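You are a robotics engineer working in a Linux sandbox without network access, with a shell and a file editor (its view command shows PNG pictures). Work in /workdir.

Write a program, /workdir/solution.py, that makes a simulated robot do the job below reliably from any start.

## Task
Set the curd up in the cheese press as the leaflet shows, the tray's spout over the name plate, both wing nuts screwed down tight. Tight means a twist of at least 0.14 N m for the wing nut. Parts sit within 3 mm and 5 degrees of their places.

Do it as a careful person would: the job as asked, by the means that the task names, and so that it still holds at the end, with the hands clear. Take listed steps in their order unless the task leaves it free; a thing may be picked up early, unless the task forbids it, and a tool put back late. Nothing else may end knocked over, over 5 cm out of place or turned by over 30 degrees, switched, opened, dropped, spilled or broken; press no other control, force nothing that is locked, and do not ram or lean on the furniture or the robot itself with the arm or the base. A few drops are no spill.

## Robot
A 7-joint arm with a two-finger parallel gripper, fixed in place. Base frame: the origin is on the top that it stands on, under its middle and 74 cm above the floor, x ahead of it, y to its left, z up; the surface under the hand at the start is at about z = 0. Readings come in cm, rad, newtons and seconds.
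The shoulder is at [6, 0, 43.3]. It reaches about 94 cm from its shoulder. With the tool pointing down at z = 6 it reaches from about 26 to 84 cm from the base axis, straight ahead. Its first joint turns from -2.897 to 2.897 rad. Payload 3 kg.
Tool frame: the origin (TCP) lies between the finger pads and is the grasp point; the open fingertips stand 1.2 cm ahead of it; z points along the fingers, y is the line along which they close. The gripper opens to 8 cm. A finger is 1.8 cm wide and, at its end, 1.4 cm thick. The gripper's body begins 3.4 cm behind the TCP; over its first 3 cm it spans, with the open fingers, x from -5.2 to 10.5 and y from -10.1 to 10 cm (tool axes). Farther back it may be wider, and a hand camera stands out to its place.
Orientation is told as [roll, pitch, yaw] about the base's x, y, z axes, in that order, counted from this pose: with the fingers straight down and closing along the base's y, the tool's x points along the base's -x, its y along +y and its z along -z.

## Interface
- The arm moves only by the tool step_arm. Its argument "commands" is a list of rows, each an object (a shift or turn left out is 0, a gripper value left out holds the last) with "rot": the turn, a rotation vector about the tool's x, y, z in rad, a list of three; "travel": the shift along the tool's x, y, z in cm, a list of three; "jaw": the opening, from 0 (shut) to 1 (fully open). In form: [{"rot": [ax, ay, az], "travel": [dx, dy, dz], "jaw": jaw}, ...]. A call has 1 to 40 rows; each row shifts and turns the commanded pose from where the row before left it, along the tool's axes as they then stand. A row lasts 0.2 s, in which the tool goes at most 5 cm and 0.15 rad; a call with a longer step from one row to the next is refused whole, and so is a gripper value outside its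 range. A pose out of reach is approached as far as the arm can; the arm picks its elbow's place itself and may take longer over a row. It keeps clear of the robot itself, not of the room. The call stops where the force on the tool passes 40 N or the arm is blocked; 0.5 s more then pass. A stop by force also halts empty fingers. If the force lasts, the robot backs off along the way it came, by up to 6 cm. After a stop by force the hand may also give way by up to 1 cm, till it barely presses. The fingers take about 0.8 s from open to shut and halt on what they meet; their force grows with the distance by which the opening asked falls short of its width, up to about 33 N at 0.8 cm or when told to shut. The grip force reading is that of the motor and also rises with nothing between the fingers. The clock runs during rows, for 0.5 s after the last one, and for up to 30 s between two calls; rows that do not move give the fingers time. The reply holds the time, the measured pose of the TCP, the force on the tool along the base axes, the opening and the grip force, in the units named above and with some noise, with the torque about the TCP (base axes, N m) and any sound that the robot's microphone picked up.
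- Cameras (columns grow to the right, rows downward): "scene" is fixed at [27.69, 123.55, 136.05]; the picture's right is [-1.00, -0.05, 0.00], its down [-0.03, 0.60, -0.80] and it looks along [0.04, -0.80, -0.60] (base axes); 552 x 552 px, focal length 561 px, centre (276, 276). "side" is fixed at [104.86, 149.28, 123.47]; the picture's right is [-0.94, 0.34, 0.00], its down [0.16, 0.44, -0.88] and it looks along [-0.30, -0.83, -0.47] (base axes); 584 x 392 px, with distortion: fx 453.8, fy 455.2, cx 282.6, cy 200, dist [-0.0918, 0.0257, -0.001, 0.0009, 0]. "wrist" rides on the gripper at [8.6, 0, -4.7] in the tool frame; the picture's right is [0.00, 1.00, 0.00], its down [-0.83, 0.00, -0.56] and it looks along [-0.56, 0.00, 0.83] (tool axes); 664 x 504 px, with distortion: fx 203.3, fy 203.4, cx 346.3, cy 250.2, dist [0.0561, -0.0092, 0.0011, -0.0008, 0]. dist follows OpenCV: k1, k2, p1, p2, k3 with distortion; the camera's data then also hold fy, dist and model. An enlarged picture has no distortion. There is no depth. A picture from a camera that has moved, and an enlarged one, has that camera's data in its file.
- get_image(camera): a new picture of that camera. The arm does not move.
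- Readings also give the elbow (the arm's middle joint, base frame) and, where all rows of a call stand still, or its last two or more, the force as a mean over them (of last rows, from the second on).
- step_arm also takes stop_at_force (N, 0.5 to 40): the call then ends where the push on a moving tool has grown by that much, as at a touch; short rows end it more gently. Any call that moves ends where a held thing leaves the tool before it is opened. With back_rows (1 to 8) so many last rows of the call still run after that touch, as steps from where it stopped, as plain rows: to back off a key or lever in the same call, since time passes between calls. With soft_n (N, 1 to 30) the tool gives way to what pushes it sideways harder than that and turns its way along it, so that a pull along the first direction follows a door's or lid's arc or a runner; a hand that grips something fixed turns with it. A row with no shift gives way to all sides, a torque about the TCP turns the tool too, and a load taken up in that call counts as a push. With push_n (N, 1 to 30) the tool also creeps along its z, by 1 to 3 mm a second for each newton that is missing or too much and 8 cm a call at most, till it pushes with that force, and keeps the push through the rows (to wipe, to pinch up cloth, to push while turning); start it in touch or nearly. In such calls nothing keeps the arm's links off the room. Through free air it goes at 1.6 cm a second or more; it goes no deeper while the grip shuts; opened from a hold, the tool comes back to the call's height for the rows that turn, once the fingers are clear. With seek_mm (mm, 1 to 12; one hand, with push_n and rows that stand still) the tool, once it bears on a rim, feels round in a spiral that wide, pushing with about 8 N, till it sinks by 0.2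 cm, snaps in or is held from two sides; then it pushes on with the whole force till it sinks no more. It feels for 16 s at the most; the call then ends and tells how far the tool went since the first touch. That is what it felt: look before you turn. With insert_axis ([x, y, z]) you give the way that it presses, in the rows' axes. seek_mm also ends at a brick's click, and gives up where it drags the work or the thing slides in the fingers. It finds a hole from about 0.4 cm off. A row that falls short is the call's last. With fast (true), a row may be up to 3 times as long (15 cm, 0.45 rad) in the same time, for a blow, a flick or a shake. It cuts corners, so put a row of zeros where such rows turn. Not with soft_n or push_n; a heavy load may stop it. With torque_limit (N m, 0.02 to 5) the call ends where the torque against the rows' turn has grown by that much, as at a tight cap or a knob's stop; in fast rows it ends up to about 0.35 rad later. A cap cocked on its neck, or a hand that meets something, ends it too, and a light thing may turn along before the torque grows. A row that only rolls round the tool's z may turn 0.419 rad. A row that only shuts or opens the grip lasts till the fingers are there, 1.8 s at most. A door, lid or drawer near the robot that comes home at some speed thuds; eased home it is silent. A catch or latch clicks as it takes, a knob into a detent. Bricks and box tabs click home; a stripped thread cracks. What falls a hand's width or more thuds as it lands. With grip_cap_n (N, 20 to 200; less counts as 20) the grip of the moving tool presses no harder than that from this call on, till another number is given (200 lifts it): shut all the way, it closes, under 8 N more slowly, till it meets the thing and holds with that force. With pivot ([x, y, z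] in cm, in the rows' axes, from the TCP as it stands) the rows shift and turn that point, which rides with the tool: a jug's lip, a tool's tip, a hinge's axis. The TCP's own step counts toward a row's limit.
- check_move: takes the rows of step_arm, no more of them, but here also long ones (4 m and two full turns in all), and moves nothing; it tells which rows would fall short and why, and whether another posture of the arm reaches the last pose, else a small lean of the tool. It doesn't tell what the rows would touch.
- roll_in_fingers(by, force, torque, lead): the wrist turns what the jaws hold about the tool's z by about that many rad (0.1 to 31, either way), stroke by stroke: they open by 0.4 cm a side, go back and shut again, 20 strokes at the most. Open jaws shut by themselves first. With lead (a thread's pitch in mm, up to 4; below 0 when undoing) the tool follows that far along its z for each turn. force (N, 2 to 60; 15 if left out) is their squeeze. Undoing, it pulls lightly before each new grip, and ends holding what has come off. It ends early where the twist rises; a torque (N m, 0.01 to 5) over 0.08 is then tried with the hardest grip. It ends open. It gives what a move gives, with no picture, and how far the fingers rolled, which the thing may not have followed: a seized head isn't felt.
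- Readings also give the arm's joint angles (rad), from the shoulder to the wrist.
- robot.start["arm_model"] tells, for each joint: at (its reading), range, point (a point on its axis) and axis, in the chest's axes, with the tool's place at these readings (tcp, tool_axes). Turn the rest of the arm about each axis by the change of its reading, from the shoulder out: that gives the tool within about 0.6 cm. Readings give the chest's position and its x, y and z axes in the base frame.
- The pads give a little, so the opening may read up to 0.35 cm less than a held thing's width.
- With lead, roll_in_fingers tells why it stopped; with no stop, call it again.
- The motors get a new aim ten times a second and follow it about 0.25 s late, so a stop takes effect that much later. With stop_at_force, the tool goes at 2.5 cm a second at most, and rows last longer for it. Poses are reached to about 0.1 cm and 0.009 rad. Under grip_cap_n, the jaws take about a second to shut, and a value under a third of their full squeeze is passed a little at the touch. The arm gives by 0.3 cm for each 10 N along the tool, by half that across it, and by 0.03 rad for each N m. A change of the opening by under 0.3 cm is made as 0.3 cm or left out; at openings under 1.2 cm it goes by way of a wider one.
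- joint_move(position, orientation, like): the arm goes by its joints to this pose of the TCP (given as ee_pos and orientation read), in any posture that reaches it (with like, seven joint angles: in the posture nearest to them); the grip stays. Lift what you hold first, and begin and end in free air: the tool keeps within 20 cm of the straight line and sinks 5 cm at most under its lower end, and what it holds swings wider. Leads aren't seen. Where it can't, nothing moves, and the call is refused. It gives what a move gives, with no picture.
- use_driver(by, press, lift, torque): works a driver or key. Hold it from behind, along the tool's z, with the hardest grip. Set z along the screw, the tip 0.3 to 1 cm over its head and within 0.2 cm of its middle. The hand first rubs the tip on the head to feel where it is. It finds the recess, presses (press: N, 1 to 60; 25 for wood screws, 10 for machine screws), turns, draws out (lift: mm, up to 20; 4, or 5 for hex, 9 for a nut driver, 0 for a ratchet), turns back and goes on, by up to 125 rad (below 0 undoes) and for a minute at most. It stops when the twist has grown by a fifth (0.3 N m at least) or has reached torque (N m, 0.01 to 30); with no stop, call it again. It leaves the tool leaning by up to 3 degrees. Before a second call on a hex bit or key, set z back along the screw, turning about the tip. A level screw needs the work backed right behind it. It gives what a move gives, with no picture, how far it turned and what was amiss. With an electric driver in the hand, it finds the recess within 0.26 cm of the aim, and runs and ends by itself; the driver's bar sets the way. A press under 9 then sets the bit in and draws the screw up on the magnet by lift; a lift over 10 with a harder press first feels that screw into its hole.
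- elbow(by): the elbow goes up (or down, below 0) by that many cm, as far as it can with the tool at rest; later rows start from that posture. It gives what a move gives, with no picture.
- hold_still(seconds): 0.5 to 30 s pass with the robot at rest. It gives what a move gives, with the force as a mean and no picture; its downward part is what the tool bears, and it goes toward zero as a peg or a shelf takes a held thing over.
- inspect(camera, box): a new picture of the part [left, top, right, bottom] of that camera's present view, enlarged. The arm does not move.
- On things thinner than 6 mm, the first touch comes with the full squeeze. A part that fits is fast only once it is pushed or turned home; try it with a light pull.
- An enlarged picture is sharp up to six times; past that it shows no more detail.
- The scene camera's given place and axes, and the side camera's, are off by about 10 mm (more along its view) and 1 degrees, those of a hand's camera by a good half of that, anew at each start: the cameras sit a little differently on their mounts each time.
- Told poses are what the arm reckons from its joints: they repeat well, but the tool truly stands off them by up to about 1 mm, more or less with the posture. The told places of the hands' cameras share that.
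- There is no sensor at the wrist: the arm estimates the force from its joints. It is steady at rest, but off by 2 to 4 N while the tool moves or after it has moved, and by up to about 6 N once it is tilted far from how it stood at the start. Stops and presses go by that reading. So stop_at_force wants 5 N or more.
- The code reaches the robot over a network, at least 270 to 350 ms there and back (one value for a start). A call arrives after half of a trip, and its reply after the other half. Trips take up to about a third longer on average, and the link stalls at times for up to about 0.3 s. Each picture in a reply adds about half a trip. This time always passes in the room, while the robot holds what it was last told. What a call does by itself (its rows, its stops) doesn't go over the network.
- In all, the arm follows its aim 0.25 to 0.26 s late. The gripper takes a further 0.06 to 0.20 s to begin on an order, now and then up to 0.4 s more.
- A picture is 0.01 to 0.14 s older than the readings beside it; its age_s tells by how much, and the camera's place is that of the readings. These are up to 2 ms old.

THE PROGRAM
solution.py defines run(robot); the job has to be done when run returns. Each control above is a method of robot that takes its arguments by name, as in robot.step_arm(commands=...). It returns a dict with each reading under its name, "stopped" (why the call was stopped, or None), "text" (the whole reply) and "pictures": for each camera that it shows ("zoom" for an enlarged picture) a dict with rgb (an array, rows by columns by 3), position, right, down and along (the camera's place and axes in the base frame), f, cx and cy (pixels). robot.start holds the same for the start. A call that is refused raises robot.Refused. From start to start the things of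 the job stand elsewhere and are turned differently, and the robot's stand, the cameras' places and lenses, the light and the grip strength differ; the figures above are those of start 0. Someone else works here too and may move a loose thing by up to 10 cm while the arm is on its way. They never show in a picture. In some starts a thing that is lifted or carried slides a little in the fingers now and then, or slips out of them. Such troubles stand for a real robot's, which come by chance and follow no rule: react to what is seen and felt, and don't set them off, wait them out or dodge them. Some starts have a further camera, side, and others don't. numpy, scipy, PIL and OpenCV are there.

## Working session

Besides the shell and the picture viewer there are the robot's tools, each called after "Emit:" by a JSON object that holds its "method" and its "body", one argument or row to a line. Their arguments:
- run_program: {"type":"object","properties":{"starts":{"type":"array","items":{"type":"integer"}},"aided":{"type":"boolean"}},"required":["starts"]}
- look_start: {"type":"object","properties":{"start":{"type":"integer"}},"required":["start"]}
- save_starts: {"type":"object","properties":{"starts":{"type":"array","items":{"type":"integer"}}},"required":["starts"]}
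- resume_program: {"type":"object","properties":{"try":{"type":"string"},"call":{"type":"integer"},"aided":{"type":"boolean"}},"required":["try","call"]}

Start 0 reads:
time: 0.0
ee_pos: [51.72, -1.81, 29.47]
orientation: [0.0, 0.002, 0.0]
contact_force: [0.0, 0.0, 0.0]
ft_torque: [0.0, 0.0, 0.0]
width: 7.99
gripper_force: 0.0
joint angles: [0.562, -0.056, -0.606, 2.52, -0.052, 0.67, -0.002]
elbow: [12.71, -1.31, 75.2]
chest position: [0.01, -0.0, 43.31]
chest axes: [[1.0, 0.0, 0.0], [0.0, 1.0, 0.0], [0.0, 0.0, 1.0]]
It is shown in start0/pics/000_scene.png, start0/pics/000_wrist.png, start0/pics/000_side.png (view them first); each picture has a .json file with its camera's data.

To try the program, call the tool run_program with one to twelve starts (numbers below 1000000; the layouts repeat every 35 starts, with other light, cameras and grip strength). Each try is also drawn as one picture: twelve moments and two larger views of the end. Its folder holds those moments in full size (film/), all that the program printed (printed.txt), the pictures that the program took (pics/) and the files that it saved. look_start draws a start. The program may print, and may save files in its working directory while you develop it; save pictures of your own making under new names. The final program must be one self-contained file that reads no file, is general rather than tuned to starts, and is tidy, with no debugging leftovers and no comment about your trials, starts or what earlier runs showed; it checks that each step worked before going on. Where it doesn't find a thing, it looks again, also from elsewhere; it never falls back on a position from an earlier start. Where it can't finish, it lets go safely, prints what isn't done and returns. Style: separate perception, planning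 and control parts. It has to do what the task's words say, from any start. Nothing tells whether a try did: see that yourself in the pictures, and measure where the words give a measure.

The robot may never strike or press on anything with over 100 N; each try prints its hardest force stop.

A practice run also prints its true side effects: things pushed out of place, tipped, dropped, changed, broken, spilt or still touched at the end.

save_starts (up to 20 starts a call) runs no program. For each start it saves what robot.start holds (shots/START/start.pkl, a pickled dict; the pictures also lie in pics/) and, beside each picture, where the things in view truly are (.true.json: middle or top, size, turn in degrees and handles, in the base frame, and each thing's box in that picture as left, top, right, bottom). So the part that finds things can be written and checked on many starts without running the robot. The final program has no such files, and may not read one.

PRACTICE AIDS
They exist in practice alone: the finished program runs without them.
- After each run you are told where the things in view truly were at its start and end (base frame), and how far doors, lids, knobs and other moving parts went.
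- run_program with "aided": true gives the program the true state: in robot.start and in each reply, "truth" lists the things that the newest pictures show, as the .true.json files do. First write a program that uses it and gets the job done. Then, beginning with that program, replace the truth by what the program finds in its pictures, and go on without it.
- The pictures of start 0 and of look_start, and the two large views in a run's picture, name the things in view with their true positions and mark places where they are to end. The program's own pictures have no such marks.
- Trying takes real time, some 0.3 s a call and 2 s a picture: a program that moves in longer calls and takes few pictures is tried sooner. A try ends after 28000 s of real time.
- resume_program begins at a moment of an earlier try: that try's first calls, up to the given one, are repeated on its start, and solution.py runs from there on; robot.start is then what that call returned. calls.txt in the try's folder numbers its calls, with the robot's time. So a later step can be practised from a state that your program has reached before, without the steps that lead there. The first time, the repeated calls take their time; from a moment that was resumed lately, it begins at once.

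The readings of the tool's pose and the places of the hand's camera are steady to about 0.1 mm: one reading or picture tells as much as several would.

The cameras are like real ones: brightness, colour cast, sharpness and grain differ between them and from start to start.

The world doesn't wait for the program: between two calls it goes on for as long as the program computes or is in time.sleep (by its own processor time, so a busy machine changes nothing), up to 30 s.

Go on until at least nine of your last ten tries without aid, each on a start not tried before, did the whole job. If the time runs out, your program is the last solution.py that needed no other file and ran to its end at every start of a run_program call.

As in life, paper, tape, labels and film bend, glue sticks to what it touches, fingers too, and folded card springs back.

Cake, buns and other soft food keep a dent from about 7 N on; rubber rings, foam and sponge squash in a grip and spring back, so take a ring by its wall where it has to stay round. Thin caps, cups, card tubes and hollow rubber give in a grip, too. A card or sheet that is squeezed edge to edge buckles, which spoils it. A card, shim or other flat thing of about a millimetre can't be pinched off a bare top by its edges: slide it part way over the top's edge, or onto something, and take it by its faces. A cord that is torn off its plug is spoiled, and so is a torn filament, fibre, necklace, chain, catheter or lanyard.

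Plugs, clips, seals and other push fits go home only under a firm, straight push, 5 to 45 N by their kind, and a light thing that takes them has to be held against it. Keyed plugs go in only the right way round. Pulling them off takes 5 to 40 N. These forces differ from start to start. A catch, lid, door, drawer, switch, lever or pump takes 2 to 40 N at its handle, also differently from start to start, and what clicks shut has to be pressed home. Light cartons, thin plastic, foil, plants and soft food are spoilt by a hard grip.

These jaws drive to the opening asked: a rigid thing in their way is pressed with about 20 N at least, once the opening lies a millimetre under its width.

```bash
cd /workdir; ls -laR . | head -50; cat start0/pics/*.json; nproc; python3 -V
```

```text
.:
total 16
drwxr-xr-x  4 agent agent 4096 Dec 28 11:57 .
drwxr-xr-x 22 root  root  4096 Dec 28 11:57 ..
drwxr-xr-x  2 agent agent 4096 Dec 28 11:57 pics
drwxr-xr-x  3 agent agent 4096 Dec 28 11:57 start0

./pics:
total 8
drwxr-xr-x 2 agent agent 4096 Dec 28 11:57 .
drwxr-xr-x 4 agent agent 4096 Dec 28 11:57 ..

./start0:
total 12
drwxr-xr-x 3 agent agent 4096 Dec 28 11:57 .
drwxr-xr-x 4 agent agent 4096 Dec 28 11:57 ..
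drwxr-xr-x 2 agent agent 4096 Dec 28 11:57 pics

./start0/pics:
total 1312
drwxr-xr-x 2 agent agent   4096 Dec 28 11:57 .
drwxr-xr-x 3 agent agent   4096 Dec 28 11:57 ..
-rw-r--r-- 1 agent agent    198 Jan  1  1970 000_scene.json
-rw-r--r-- 1 agent agent 521433 Jan  1  1970 000_scene.png
-rw-r--r-- 1 agent agent    275 Jan  1  1970 000_side.json
-rw-r--r-- 1 agent agent 355844 Jan  1  1970 000_side.png
-rw-r--r-- 1 agent agent    271 Jan  1  1970 000_wrist.json
-rw-r--r-- 1 agent agent 440523 Jan  1  1970 000_wrist.png
{"position": [27.69, 123.55, 136.05], "right": [-0.9988, -0.0497, 0.0], "down": [-0.0297, 0.5975, -0.8013], "along": [0.0398, -0.8003, -0.5983], "f": 560.7, "cx": 276.0, "cy": 276.0, "age_s": 0.039}{"position": [104.86, 149.28, 123.47], "right": [-0.9393, 0.343, 0.0], "down": [0.1616, 0.4425, -0.8821], "along": [-0.3026, -0.8285, -0.4711], "f": 453.8, "cx": 282.6, "cy": 200.0, "fy": 455.2, "dist": [-0.0918, 0.0257, -0.001, 0.0009, 0], "model": "radial", "age_s": 0.025}{"position": [43.09, -1.68, 34.1], "right": [-0.001, 1.0, -0.0012], "down": [0.8293, 0.0016, 0.5588], "along": [0.5588, -0.0006, -0.8293], "f": 203.3, "cx": 346.3, "cy": 250.2, "fy": 203.4, "dist": [0.0561, -0.0092, 0.0011, -0.0008, 0], "model": "radial", "age_s": 0.037}2
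Python 3.13.15
```

View /workdir/start0/pics/000_scene.png

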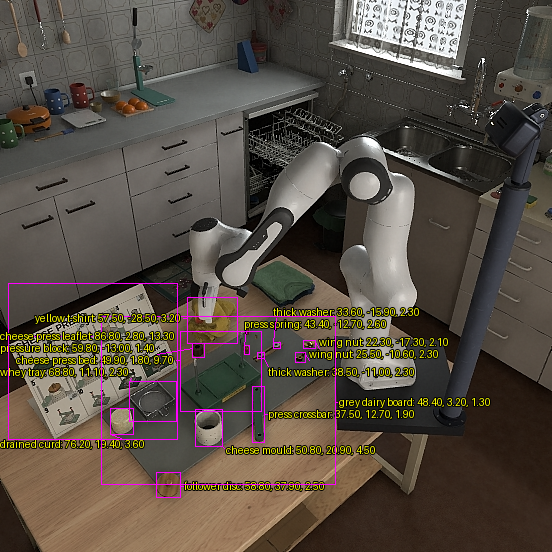

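View /workdir/start0/pics/000_wrist.png

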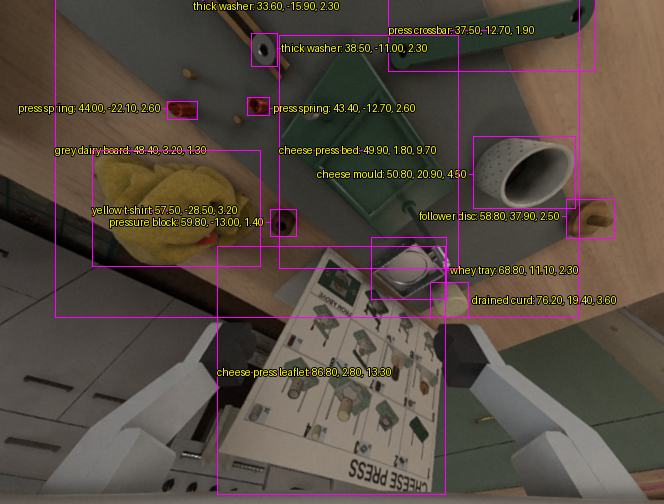

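View /workdir/start0/pics/000_side.png

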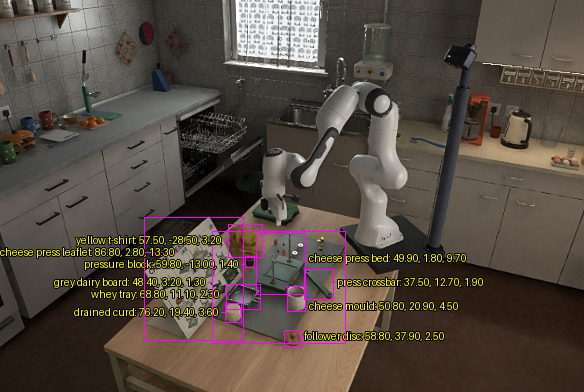

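Emit:
{"method": "save_starts", "body": {
  "starts": [0,1,2,3,4,5,6,7,8,9,10,11,12,13,14,15,16,17,18,19]
}}

```text
shots/0: start.pkl, pics/000_scene.true.json, pics/000_wrist.true.json, pics/000_side.true.json
shots/1: start.pkl, pics/000_scene.true.json, pics/000_wrist.true.json, pics/000_side.true.json
shots/2: start.pkl, pics/000_scene.true.json, pics/000_wrist.true.json, pics/000_side.true.json
shots/3: start.pkl, pics/000_scene.true.json, pics/000_wrist.true.json, pics/000_side.true.json
shots/4: start.pkl, pics/000_scene.true.json, pics/000_wrist.true.json, pics/000_side.true.json
shots/5: start.pkl, pics/000_scene.true.json, pics/000_wrist.true.json, pics/000_side.true.json
shots/6: start.pkl, pics/000_scene.true.json, pics/000_wrist.true.json, pics/000_side.true.json
shots/7: start.pkl, pics/000_scene.true.json, pics/000_wrist.true.json, pics/000_side.true.json
shots/8: start.pkl, pics/000_scene.true.json, pics/000_wrist.true.json, pics/000_side.true.json
shots/9: start.pkl, pics/000_scene.true.json, pics/000_wrist.true.json, pics/000_side.true.json
shots/10: start.pkl, pics/000_scene.true.json, pics/000_wrist.true.json, pics/000_side.true.json
shots/11: start.pkl, pics/000_scene.true.json, pics/000_wrist.true.json, pics/000_side.true.json
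shots/12: start.pkl, pics/000_scene.true.json, pics/000_wrist.true.json, pics/000_side.true.json
shots/13: start.pkl, pics/000_scene.true.json, pics/000_wrist.true.json, pics/000_side.true.json
shots/14: start.pkl, pics/000_scene.true.json, pics/000_wrist.true.json, pics/000_side.true.json
shots/15: start.pkl, pics/000_scene.true.json, pics/000_wrist.true.json, pics/000_side.true.json
shots/16: start.pkl, pics/000_scene.true.json, pics/000_wrist.true.json, pics/000_side.true.json
shots/17: start.pkl, pics/000_scene.true.json, pics/000_wrist.true.json, pics/000_side.true.json
shots/18: start.pkl, pics/000_scene.true.json, pics/000_wrist.true.json, pics/000_side.true.json
shots/19: start.pkl, pics/000_scene.true.json, pics/000_wrist.true.json, pics/000_side.true.json
```

```bash
cd /workdir; ls -R shots | head -40; cat shots/0/pics/*scene.true.json; pip list 2>/dev/null
```

```text
shots:
0
1
10
11
12
13
14
15
16
17
18
19
2
3
4
5
6
7
8
9

shots/0:
pics
start.pkl

shots/0/pics:
000_scene.json
000_scene.png
000_scene.true.json
000_side.json
000_side.png
000_side.true.json
000_wrist.json
000_wrist.png
000_wrist.true.json

shots/1:
pics
start.pkl
{"time_s": 0.0, "things": [{"name": "whey tray", "centre": [68.8, 11.1, 2.3], "size": [10.0, 12.4, 2.2], "yaw": -135.0, "tilt": 0, "foot_top_z": [1.2, 3.4], "box": [129, 381, 176, 421]}, {"name": "drained curd", "centre": [76.2, 19.4, 3.6], "size": [5.8, 5.8, 4.8], "yaw": -150.0, "tilt": 0, "foot_top_z": [1.2, 6.0], "box": [110, 408, 133, 434]}, {"name": "cheese mould", "centre": [50.8, 20.9, 4.5], "size": [7.4, 7.4, 6.6], "yaw": 159.0, "tilt": 0, "foot_top_z": [1.2, 7.8], "box": [195, 409, 222, 446]}, {"name": "follower disc", "centre": [58.8, 37.9, 2.5], "size": [6.2, 6.2, 3.2], "yaw": -91.0, "tilt": 19, "foot_top_z": [-0.5, 5.4],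 "box": [156, 472, 180, 497]}, {"name": "pressure block", "centre": [59.8, -13.0, 1.4], "size": [3.8, 3.6, 2.8], "yaw": -163.0, "tilt": 0, "foot_top_z": [0.0, 2.8], "box": [192, 343, 204, 357]}, {"name": "press crossbar", "centre": [37.5, 12.7, 1.9], "size": [19.8, 2.8, 1.4], "yaw": -82.0, "tilt": 0, "foot_top_z": [1.2, 2.6], "box": [252, 386, 264, 442]}, {"name": "press spring", "centre": [43.4, -12.7, 2.6], "size": [1.6, 1.6, 2.8], "yaw": -99.0, "tilt": 0, "foot_top_z": [1.2, 4.0], "box": [244, 345, 249, 354]}, {"name": "thick washer", "centre": [38.5, -11.0, 2.3], "size": [2.4, 2.4, 0.5], "yaw": -135.0, "tilt": 0, "foot_top_z": [2.0, 2.5], "box": [257, 352, 264, 358]}, {"name": "press spring", "centre": [44.0, -22.1, 2.6], "size": [1.6, 1.6, 2.8], "yaw": -79.0, "tilt": 0, "foot_top_z": [1.2, 4.0]}, {"name": "thick washer", "centre": [33.6, -15.9, 2.3], "size": [2.4, 2.4, 0.5], "yaw": -135.0, "tilt": 0, "foot_top_z": [2.0, 2.5], "box": [273, 342, 280, 348]}, {"name": "wing nut", "centre": [22.3, -17.3, 2.1], "size": [4.2, 1.7, 2.1], "yaw": 25.0, "tilt": 90, "foot_top_z": [1.2, 2.9], "box": [303, 340, 315, 348]}, {"name": "wing nut", "centre": [25.5, -10.6, 2.3], "size": [4.2, 1.7, 2.1], "yaw": -135.0, "tilt": 0, "foot_top_z": [1.2, 3.3], "box": [295, 352, 305, 362]}, {"name": "cheese press bed", "centre": [49.9, 1.8, 9.7], "size": [22.0, 13.0, 17.1], "yaw": -135.0, "tilt": 0, "foot_top_z": [1.2, 18.3], "box": [180, 331, 261, 411]}, {"name": "grey dairy board", "centre": [48.4, 3.2, 1.3], "size": [68.0, 32.0, 2.5], "yaw": -135.0, "tilt": 0, "foot_top_z": [0.0, 2.5], "box": [101, 316, 335, 484]}, {"name": "yellow t-shirt", "centre": [57.5, -28.5, 3.2], "corners": [[62.1, -36.8, 0.2], [64.1, -22.5, 0.2], [54.8, -18.5, 1.9], [49.5, -36.7, 0.4]], "top_z": 11.2, "own_corners":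 [[53.0, -24.4, 0.2], [57.2, -27.8, 0.1], [52.8, -38.0, 0.1], [59.4, -19.4, 0.1]], "lies_open": 0.19, "neck": [62.7, -35.0, 0.3], "box": [187, 297, 237, 343]}, {"name": "cheese press leaflet", "centre": [86.8, 2.8, 13.3], "size": [42.0, 19.3, 26.5], "yaw": -135.0, "tilt": 0, "foot_top_z": [0.0, 26.5], "box": [8, 283, 177, 439]}]}
```

Emit:
{"method": "save_starts", "body": {
  "starts": [20,21,22,23,24,25,26,27,28,29,30,31,32,33,34]
}}

```text
shots/20: start.pkl, pics/000_scene.true.json, pics/000_wrist.true.json, pics/000_side.true.json
shots/21: start.pkl, pics/000_scene.true.json, pics/000_wrist.true.json, pics/000_side.true.json
shots/22: start.pkl, pics/000_scene.true.json, pics/000_wrist.true.json, pics/000_side.true.json
shots/23: start.pkl, pics/000_scene.true.json, pics/000_wrist.true.json, pics/000_side.true.json
shots/24: start.pkl, pics/000_scene.true.json, pics/000_wrist.true.json, pics/000_side.true.json
shots/25: start.pkl, pics/000_scene.true.json, pics/000_wrist.true.json, pics/000_side.true.json
shots/26: start.pkl, pics/000_scene.true.json, pics/000_wrist.true.json, pics/000_side.true.json
shots/27: start.pkl, pics/000_scene.true.json, pics/000_wrist.true.json, pics/000_side.true.json
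shots/28: start.pkl, pics/000_scene.true.json, pics/000_wrist.true.json, pics/000_side.true.json
shots/29: start.pkl, pics/000_scene.true.json, pics/000_wrist.true.json, pics/000_side.true.json
shots/30: start.pkl, pics/000_scene.true.json, pics/000_wrist.true.json, pics/000_side.true.json
shots/31: start.pkl, pics/000_scene.true.json, pics/000_wrist.true.json, pics/000_side.true.json
shots/32: start.pkl, pics/000_scene.true.json, pics/000_wrist.true.json, pics/000_side.true.json
shots/33: start.pkl, pics/000_scene.true.json, pics/000_wrist.true.json, pics/000_side.true.json
shots/34: start.pkl, pics/000_scene.true.json, pics/000_wrist.true.json, pics/000_side.true.json
```

```bash
cd /workdir; cat > truth.py <<'EOF'
import json,glob,sys
def things(s):
    out=[]
    for f in sorted(glob.glob(f'/workdir/shots/{s}/pics/*.true.json')):
        for t in json.load(open(f))['things']:
            if not any(o['name']==t['name'] and o['centre']==t['centre'] for o in out): out.append(t)
    return out
if __name__=='__main__':
    for s in sys.argv[1:]:
        print('---',s)
        for t in sorted(things(s),key=lambda t:t['name']):
            print('  ',t['name'].ljust(24),t['centre'],t.get('size'),t.get('yaw'),t.get('tilt'),t.get('foot_top_z'), {k:v for k,v in t.items() if k not in('name','centre','size','yaw','tilt','foot_top_z','box','corners','own_corners')})
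EOF
python3 truth.py 0 1 2 3 4 5 6 7
python3 -c "
from PIL import Image
import numpy as np
for cam in ['scene','wrist']:
  for k in range(3):
    ims=[Image.open(f'shots/{s}/pics/000_{cam}.png').convert('RGB') for s in range(12*k,min(35,12*k+12))]
    print([i.size for i in ims])
    W=Image.new('RGB',(4*500,3*440))
    for i,im in enumerate(ims):
        im.thumbnail((500,440)); W.paste(im,(500*(i%4),440*(i//4)))
    W.save(f'/tmp/m_{cam}{k}.png')
"
```

```text
--- 0
   cheese mould             [50.8, 20.9, 4.5] [7.4, 7.4, 6.6] 159.0 0 [1.2, 7.8] {}
   cheese press bed         [49.9, 1.8, 9.7] [22.0, 13.0, 17.1] -135.0 0 [1.2, 18.3] {}
   cheese press leaflet     [86.8, 2.8, 13.3] [42.0, 19.3, 26.5] -135.0 0 [0.0, 26.5] {}
   drained curd             [76.2, 19.4, 3.6] [5.8, 5.8, 4.8] -150.0 0 [1.2, 6.0] {}
   follower disc            [58.8, 37.9, 2.5] [6.2, 6.2, 3.2] -91.0 19 [-0.5, 5.4] {}
   grey dairy board         [48.4, 3.2, 1.3] [68.0, 32.0, 2.5] -135.0 0 [0.0, 2.5] {}
   press crossbar           [37.5, 12.7, 1.9] [19.8, 2.8, 1.4] -82.0 0 [1.2, 2.6] {}
   press spring             [43.4, -12.7, 2.6] [1.6, 1.6, 2.8] -99.0 0 [1.2, 4.0] {}
   press spring             [44.0, -22.1, 2.6] [1.6, 1.6, 2.8] -79.0 0 [1.2, 4.0] {}
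   pressure block           [59.8, -13.0, 1.4] [3.8, 3.6, 2.8] -163.0 0 [0.0, 2.8] {}
   thick washer             [38.5, -11.0, 2.3] [2.4, 2.4, 0.5] -135.0 0 [2.0, 2.5] {}
   thick washer             [33.6, -15.9, 2.3] [2.4, 2.4, 0.5] -135.0 0 [2.0, 2.5] {}
   whey tray                [68.8, 11.1, 2.3] [10.0, 12.4, 2.2] -135.0 0 [1.2, 3.4] {}
   wing nut                 [22.3, -17.3, 2.1] [4.2, 1.7, 2.1] 25.0 90 [1.2, 2.9] {}
   wing nut                 [25.5, -10.6, 2.3] [4.2, 1.7, 2.1] -135.0 0 [1.2, 3.3] {}
   yellow t-shirt           [57.5, -28.5, 3.2] None None None None {'top_z': 11.2, 'lies_open': 0.19, 'neck': [62.7, -35.0, 0.3]}
--- 1
   cheese mould             [58.7, 32.5, 4.5] [7.4, 7.4, 6.6] -135.0 0 [1.2, 7.8] {}
   drained curd             [78.6, 30.5, 3.6] [5.8, 5.8, 4.8] -142.0 0 [1.2, 6.0] {}
   follower disc            [68.4, 49.7, 2.2] [6.2, 6.2, 3.2] -72.0 12 [-0.3, 4.6] {}
   press crossbar           [46.1, 32.0, 1.8] [19.8, 2.8, 1.4] -59.0 6 [0.0, 3.6] {}
   press spring             [46.2, -1.4, 2.6] [1.6, 1.6, 2.8] 14.0 0 [1.2, 4.0] {}
   press spring             [34.9, 0.0, 2.6] [1.6, 1.6, 2.8] 98.0 0 [1.2, 4.0] {}
   pressure block           [42.6, -15.1, 2.6] [3.8, 3.6, 2.8] 154.0 0 [1.2, 4.0] {}
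   thick washer             [42.1, -0.3, 2.3] [2.4, 2.4, 0.5] -135.0 0 [2.0, 2.5] {}
   thick washer             [37.1, -5.3, 2.3] [2.4, 2.4, 0.5] -135.0 0 [2.0, 2.5] {}
   whey tray                [72.3, 21.7, 2.3] [10.0, 12.4, 2.2] -135.0 0 [1.2, 3.4] {}
   wing nut                 [29.6, 15.5, 1.2] [4.2, 1.7, 2.1] 163.0 111 [-0.6, 3.1] {}
   wing nut                 [26.5, -3.6, 2.1] [4.2, 1.7, 2.1] -156.0 90 [1.2, 2.9] {}
--- 2
   cheese mould             [57.8, 18.0, 4.5] [7.4, 7.4, 6.6] -24.0 0 [1.2, 7.8] {}
   cheese press bed         [49.9, 1.8, 9.7] [22.0, 13.0, 17.1] -135.0 0 [1.2, 18.3] {}
   drained curd             [71.2, 25.4, 3.6] [5.8, 5.8, 4.8] -125.0 0 [1.2, 6.0] {}
   follower disc            [50.7, 33.7, 1.6] [6.2, 6.2, 3.2] -121.0 0 [0.0, 3.2] {}
   grey dairy board         [48.4, 3.2, 1.3] [68.0, 32.0, 2.5] -135.0 0 [0.0, 2.5] {}
   press crossbar           [36.6, 12.7, 1.9] [19.8, 2.8, 1.4] 25.0 0 [1.2, 2.6] {}
   press spring             [48.5, -12.7, 2.6] [1.6, 1.6, 2.8] 145.0 0 [1.2, 4.0] {}
   press spring             [58.5, -2.2, 2.6] [1.6, 1.6, 2.8] 144.0 0 [1.2, 4.0] {}
   pressure block           [46.2, -26.6, 1.8] [3.8, 3.6, 2.8] 58.0 90 [-0.6, 4.2] {}
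   thick washer             [38.5, -11.0, 2.3] [2.4, 2.4, 0.5] -135.0 0 [2.0, 2.5] {}
   thick washer             [33.6, -15.9, 2.3] [2.4, 2.4, 0.5] -135.0 0 [2.0, 2.5] {}
   whey tray                [68.8, 11.1, 2.3] [10.0, 12.4, 2.2] -135.0 0 [1.2, 3.4] {}
   wing nut                 [27.8, -11.8, 2.1] [4.2, 1.7, 2.1] 32.0 90 [1.2, 2.9] {}
   wing nut                 [21.1, -16.8, 2.1] [4.2, 1.7, 2.1] -127.0 90 [1.2, 2.9] {}
--- 3
   cheese mould             [6.6, 62.8, 4.5] [7.4, 7.4, 6.6] 90.0 0 [1.2, 7.8] {}
   cheese press bed         [24.0, 46.5, 9.7] [22.0, 13.0, 17.1] -90.0 0 [1.2, 18.3] {}
   drained curd             [25.6, 77.1, 3.6] [5.8, 5.8, 4.8] 42.0 0 [1.2, 6.0] {}
   follower disc            [3.2, 72.8, 2.2] [6.2, 6.2, 3.2] 53.0 13 [-0.3, 4.7] {}
   grey dairy board         [22.0, 46.5, 1.3] [68.0, 32.0, 2.5] -90.0 0 [0.0, 2.5] {}
   press crossbar           [7.2, 44.5, 1.9] [19.8, 2.8, 1.4] 100.0 0 [1.2, 2.6] {}
   press spring             [35.4, 49.1, 2.6] [1.6, 1.6, 2.8] -40.0 0 [1.2, 4.0] {}
   press spring             [28.6, 31.5, 2.6] [1.6, 1.6, 2.8] -147.0 0 [1.2, 4.0] {}
   pressure block           [35.4, 15.8, 2.6] [3.8, 3.6, 2.8] -19.0 0 [1.2, 4.0] {}
   thick washer             [25.0, 29.5, 2.3] [2.4, 2.4, 0.5] -90.0 0 [2.0, 2.5] {}
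   thick washer             [25.0, 22.5, 2.3] [2.4, 2.4, 0.5] -90.0 0 [2.0, 2.5] {}
   whey tray                [30.8, 66.5, 2.3] [10.0, 12.4, 2.2] -90.0 0 [1.2, 3.4] {}
   wing nut                 [17.9, 61.4, 2.1] [4.2, 1.7, 2.1] -147.0 90 [1.2, 2.9] {}
   wing nut                 [17.1, 21.7, 2.1] [4.2, 1.7, 2.1] -166.0 90 [1.2, 2.9] {}
--- 4
   cheese mould             [77.3, 33.2, 4.5] [7.4, 7.4, 6.6] 64.0 0 [1.2, 7.8] {}
   cheese press bed         [53.4, 12.4, 9.7] [22.0, 13.0, 17.1] -135.0 0 [1.2, 18.3] {}
   drained curd             [50.6, 26.4, 3.6] [5.8, 5.8, 4.8] 34.0 0 [1.2, 6.0] {}
   follower disc            [69.5, 45.6, 2.6] [6.2, 6.2, 3.2] 40.0 22 [-0.2, 5.3] {}
   grey dairy board         [52.0, 13.8, 1.3] [68.0, 32.0, 2.5] -135.0 0 [0.0, 2.5] {}
   press crossbar           [36.7, 21.6, 1.9] [19.8, 2.8, 1.4] 163.0 8 [-0.1, 3.8] {}
   press spring             [38.3, 0.7, 2.6] [1.6, 1.6, 2.8] -150.0 0 [1.2, 4.0] {}
   press spring             [64.3, 0.7, 1.4] [1.6, 1.6, 2.8] 51.0 0 [0.0, 2.8] {}
   pressure block           [46.2, -12.9, 2.6] [3.8, 3.6, 2.8] 180.0 0 [1.2, 4.0] {}
   thick washer             [42.1, -0.3, 2.3] [2.4, 2.4, 0.5] -135.0 0 [2.0, 2.5] {}
   thick washer             [37.1, -5.3, 2.3] [2.4, 2.4, 0.5] -135.0 0 [2.0, 2.5] {}
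   whey tray                [72.3, 21.7, 2.3] [10.0, 12.4, 2.2] -135.0 0 [1.2, 3.4] {}
   wing nut                 [31.3, -6.6, 2.0] [4.2, 1.7, 2.1] -95.0 90 [0.6, 3.4] {}
   wing nut                 [25.3, -4.3, 2.0] [4.2, 1.7, 2.1] 74.0 90 [0.6, 3.4] {}
   yellow t-shirt           [61.0, -17.9, 3.2] None None None None {'top_z': 11.2, 'lies_open': 0.19, 'neck': [66.3, -24.4, 0.3]}
--- 5
   cheese mould             [16.9, 64.2, 4.5] [7.4, 7.4, 6.6] -117.0 0 [1.2, 7.8] {}
   cheese press bed         [24.0, 46.5, 9.7] [22.0, 13.0, 17.1] -90.0 0 [1.2, 18.3] {}
   cheese press leaflet     [50.9, 67.9, 13.3] [42.0, 19.3, 26.5] -92.0 0 [0.0, 26.5] {}
   drained curd             [24.1, 76.7, 3.6] [5.8, 5.8, 4.8] -76.0 0 [1.2, 6.0] {}
   follower disc            [5.4, 71.5, 2.7] [6.2, 6.2, 3.2] -139.0 25 [-0.6, 6.0] {}
   grey dairy board         [22.0, 46.5, 1.3] [68.0, 32.0, 2.5] -90.0 0 [0.0, 2.5] {}
   press crossbar           [7.9, 42.4, 1.9] [19.8, 2.8, 1.4] -77.0 0 [1.2, 2.6] {}
   press spring             [34.2, 41.6, 2.6] [1.6, 1.6, 2.8] 122.0 0 [1.2, 4.0] {}
   press spring             [21.7, 30.1, 2.6] [1.6, 1.6, 2.8] 84.0 0 [1.2, 4.0] {}
   pressure block           [42.3, 13.7, 1.4] [3.8, 3.6, 2.8] 48.0 0 [0.0, 2.8] {}
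   thick washer             [25.0, 29.5, 2.3] [2.4, 2.4, 0.5] -90.0 0 [2.0, 2.5] {}
   thick washer             [25.0, 22.5, 2.3] [2.4, 2.4, 0.5] -90.0 0 [2.0, 2.5] {}
   whey tray                [30.8, 66.5, 2.3] [10.0, 12.4, 2.2] -90.0 0 [1.2, 3.4] {}
   wing nut                 [30.9, 21.2, 2.1] [4.2, 1.7, 2.1] 169.0 90 [1.2, 2.9] {}
   wing nut                 [15.5, 20.5, 2.3] [4.2, 1.7, 2.1] -90.0 0 [1.2, 3.3] {}
   yellow t-shirt           [50.8, 30.5, 3.2] None None None None {'top_z': 11.2, 'lies_open': 0.19, 'neck': [59.1, 29.6, 0.3]}
--- 6
   cheese mould             [21.1, 58.6, 4.5] [7.4, 7.4, 6.6] -78.0 0 [1.2, 7.8] {}
   cheese press bed         [34.0, 41.5, 9.7] [22.0, 13.0, 17.1] -90.0 0 [1.2, 18.3] {}
   drained curd             [28.1, 74.9, 3.6] [5.8, 5.8, 4.8] -171.0 0 [1.2, 6.0] {}
   follower disc            [12.7, 70.0, 1.6] [6.2, 6.2, 3.2] 108.0 0 [0.0, 3.2] {}
   grey dairy board         [32.0, 41.5, 1.3] [68.0, 32.0, 2.5] -90.0 0 [0.0, 2.5] {}
   press crossbar           [19.5, 38.4, 1.9] [19.8, 2.8, 1.4] -117.0 0 [1.2, 2.6] {}
   press spring             [44.1, 33.9, 2.6] [1.6, 1.6, 2.8] 124.0 0 [1.2, 4.0] {}
   press spring             [47.6, 26.0, 2.6] [1.6, 1.6, 2.8] -173.0 0 [1.2, 4.0] {}
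   pressure block           [45.5, 16.2, 2.6] [3.8, 3.6, 2.8] -68.0 0 [1.2, 4.0] {}
   thick washer             [35.0, 24.5, 2.3] [2.4, 2.4, 0.5] -90.0 0 [2.0, 2.5] {}
   thick washer             [35.0, 17.5, 2.3] [2.4, 2.4, 0.5] -90.0 0 [2.0, 2.5] {}
   whey tray                [40.8, 61.5, 2.3] [10.0, 12.4, 2.2] -90.0 0 [1.2, 3.4] {}
   wing nut                 [33.4, 12.8, 2.0] [4.2, 1.7, 2.1] 36.0 90 [0.6, 3.4] {}
   wing nut                 [25.7, 17.3, 2.0] [4.2, 1.7, 2.1] 97.0 90 [0.6, 3.4] {}
--- 7
   cheese mould             [57.2, 31.3, 4.5] [7.4, 7.4, 6.6] -24.0 0 [1.2, 7.8] {}
   cheese press bed         [56.9, 8.8, 9.7] [22.0, 13.0, 17.1] -135.0 0 [1.2, 18.3] {}
   drained curd             [79.5, 33.3, 3.6] [5.8, 5.8, 4.8] 34.0 0 [1.2, 6.0] {}
   follower disc            [72.1, 46.2, 1.6] [6.2, 6.2, 3.2] -123.0 0 [0.0, 3.2] {}
   grey dairy board         [55.5, 10.3, 1.3] [68.0, 32.0, 2.5] -135.0 0 [0.0, 2.5] {}
   press crossbar           [47.4, 18.4, 1.9] [19.8, 2.8, 1.4] -135.0 0 [1.2, 2.6] {}
   press spring             [70.6, 5.3, 2.6] [1.6, 1.6, 2.8] -102.0 0 [1.2, 4.0] {}
   press spring             [61.8, -8.5, 0.8] [1.6, 1.6, 2.8] 41.0 90 [-0.3, 1.8] {}
   pressure block           [40.8, -21.1, 2.6] [3.8, 3.6, 2.8] 142.0 0 [1.2, 4.0] {}
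   thick washer             [45.6, -3.9, 2.3] [2.4, 2.4, 0.5] -135.0 0 [2.0, 2.5] {}
   thick washer             [40.7, -8.8, 2.3] [2.4, 2.4, 0.5] -135.0 0 [2.0, 2.5] {}
   whey tray                [75.9, 18.2, 2.3] [10.0, 12.4, 2.2] -135.0 0 [1.2, 3.4] {}
   wing nut                 [42.6, 20.1, 2.1] [4.2, 1.7, 2.1] -129.0 90 [1.2, 2.9] {}
   wing nut                 [30.1, -6.3, 2.1] [4.2, 1.7, 2.1] 50.0 90 [1.2, 2.9] {}
   yellow t-shirt           [64.5, -21.5, 3.2] None None None None {'top_z': 11.2, 'lies_open': 0.19, 'neck': [69.8, -28.0, 0.3]}
[(552, 552), (552, 552), (552, 552), (552, 552), (552, 552), (552, 552), (552, 552), (552, 552), (552, 552), (552, 552), (552, 552), (552, 552)]
[(552, 552), (552, 552), (552, 552), (552, 552), (552, 552), (552, 552), (552, 552), (552, 552), (552, 552), (552, 552), (552, 552), (552, 552)]
[(552, 552), (552, 552), (552, 552), (552, 552), (552, 552), (552, 552), (552, 552), (552, 552), (552, 552), (552, 552), (552, 552)]
[(664, 504), (664, 504), (664, 504), (664, 504), (664, 504), (664, 504), (664, 504), (664, 504), (664, 504), (664, 504), (664, 504), (664, 504)]
[(664, 504), (664, 504), (664, 504), (664, 504), (664, 504), (664, 504), (664, 504), (664, 504), (664, 504), (664, 504), (664, 504), (664, 504)]
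[(664, 504), (664, 504), (664, 504), (664, 504), (664, 504), (664, 504), (664, 504), (664, 504), (664, 504), (664, 504), (664, 504)]
```

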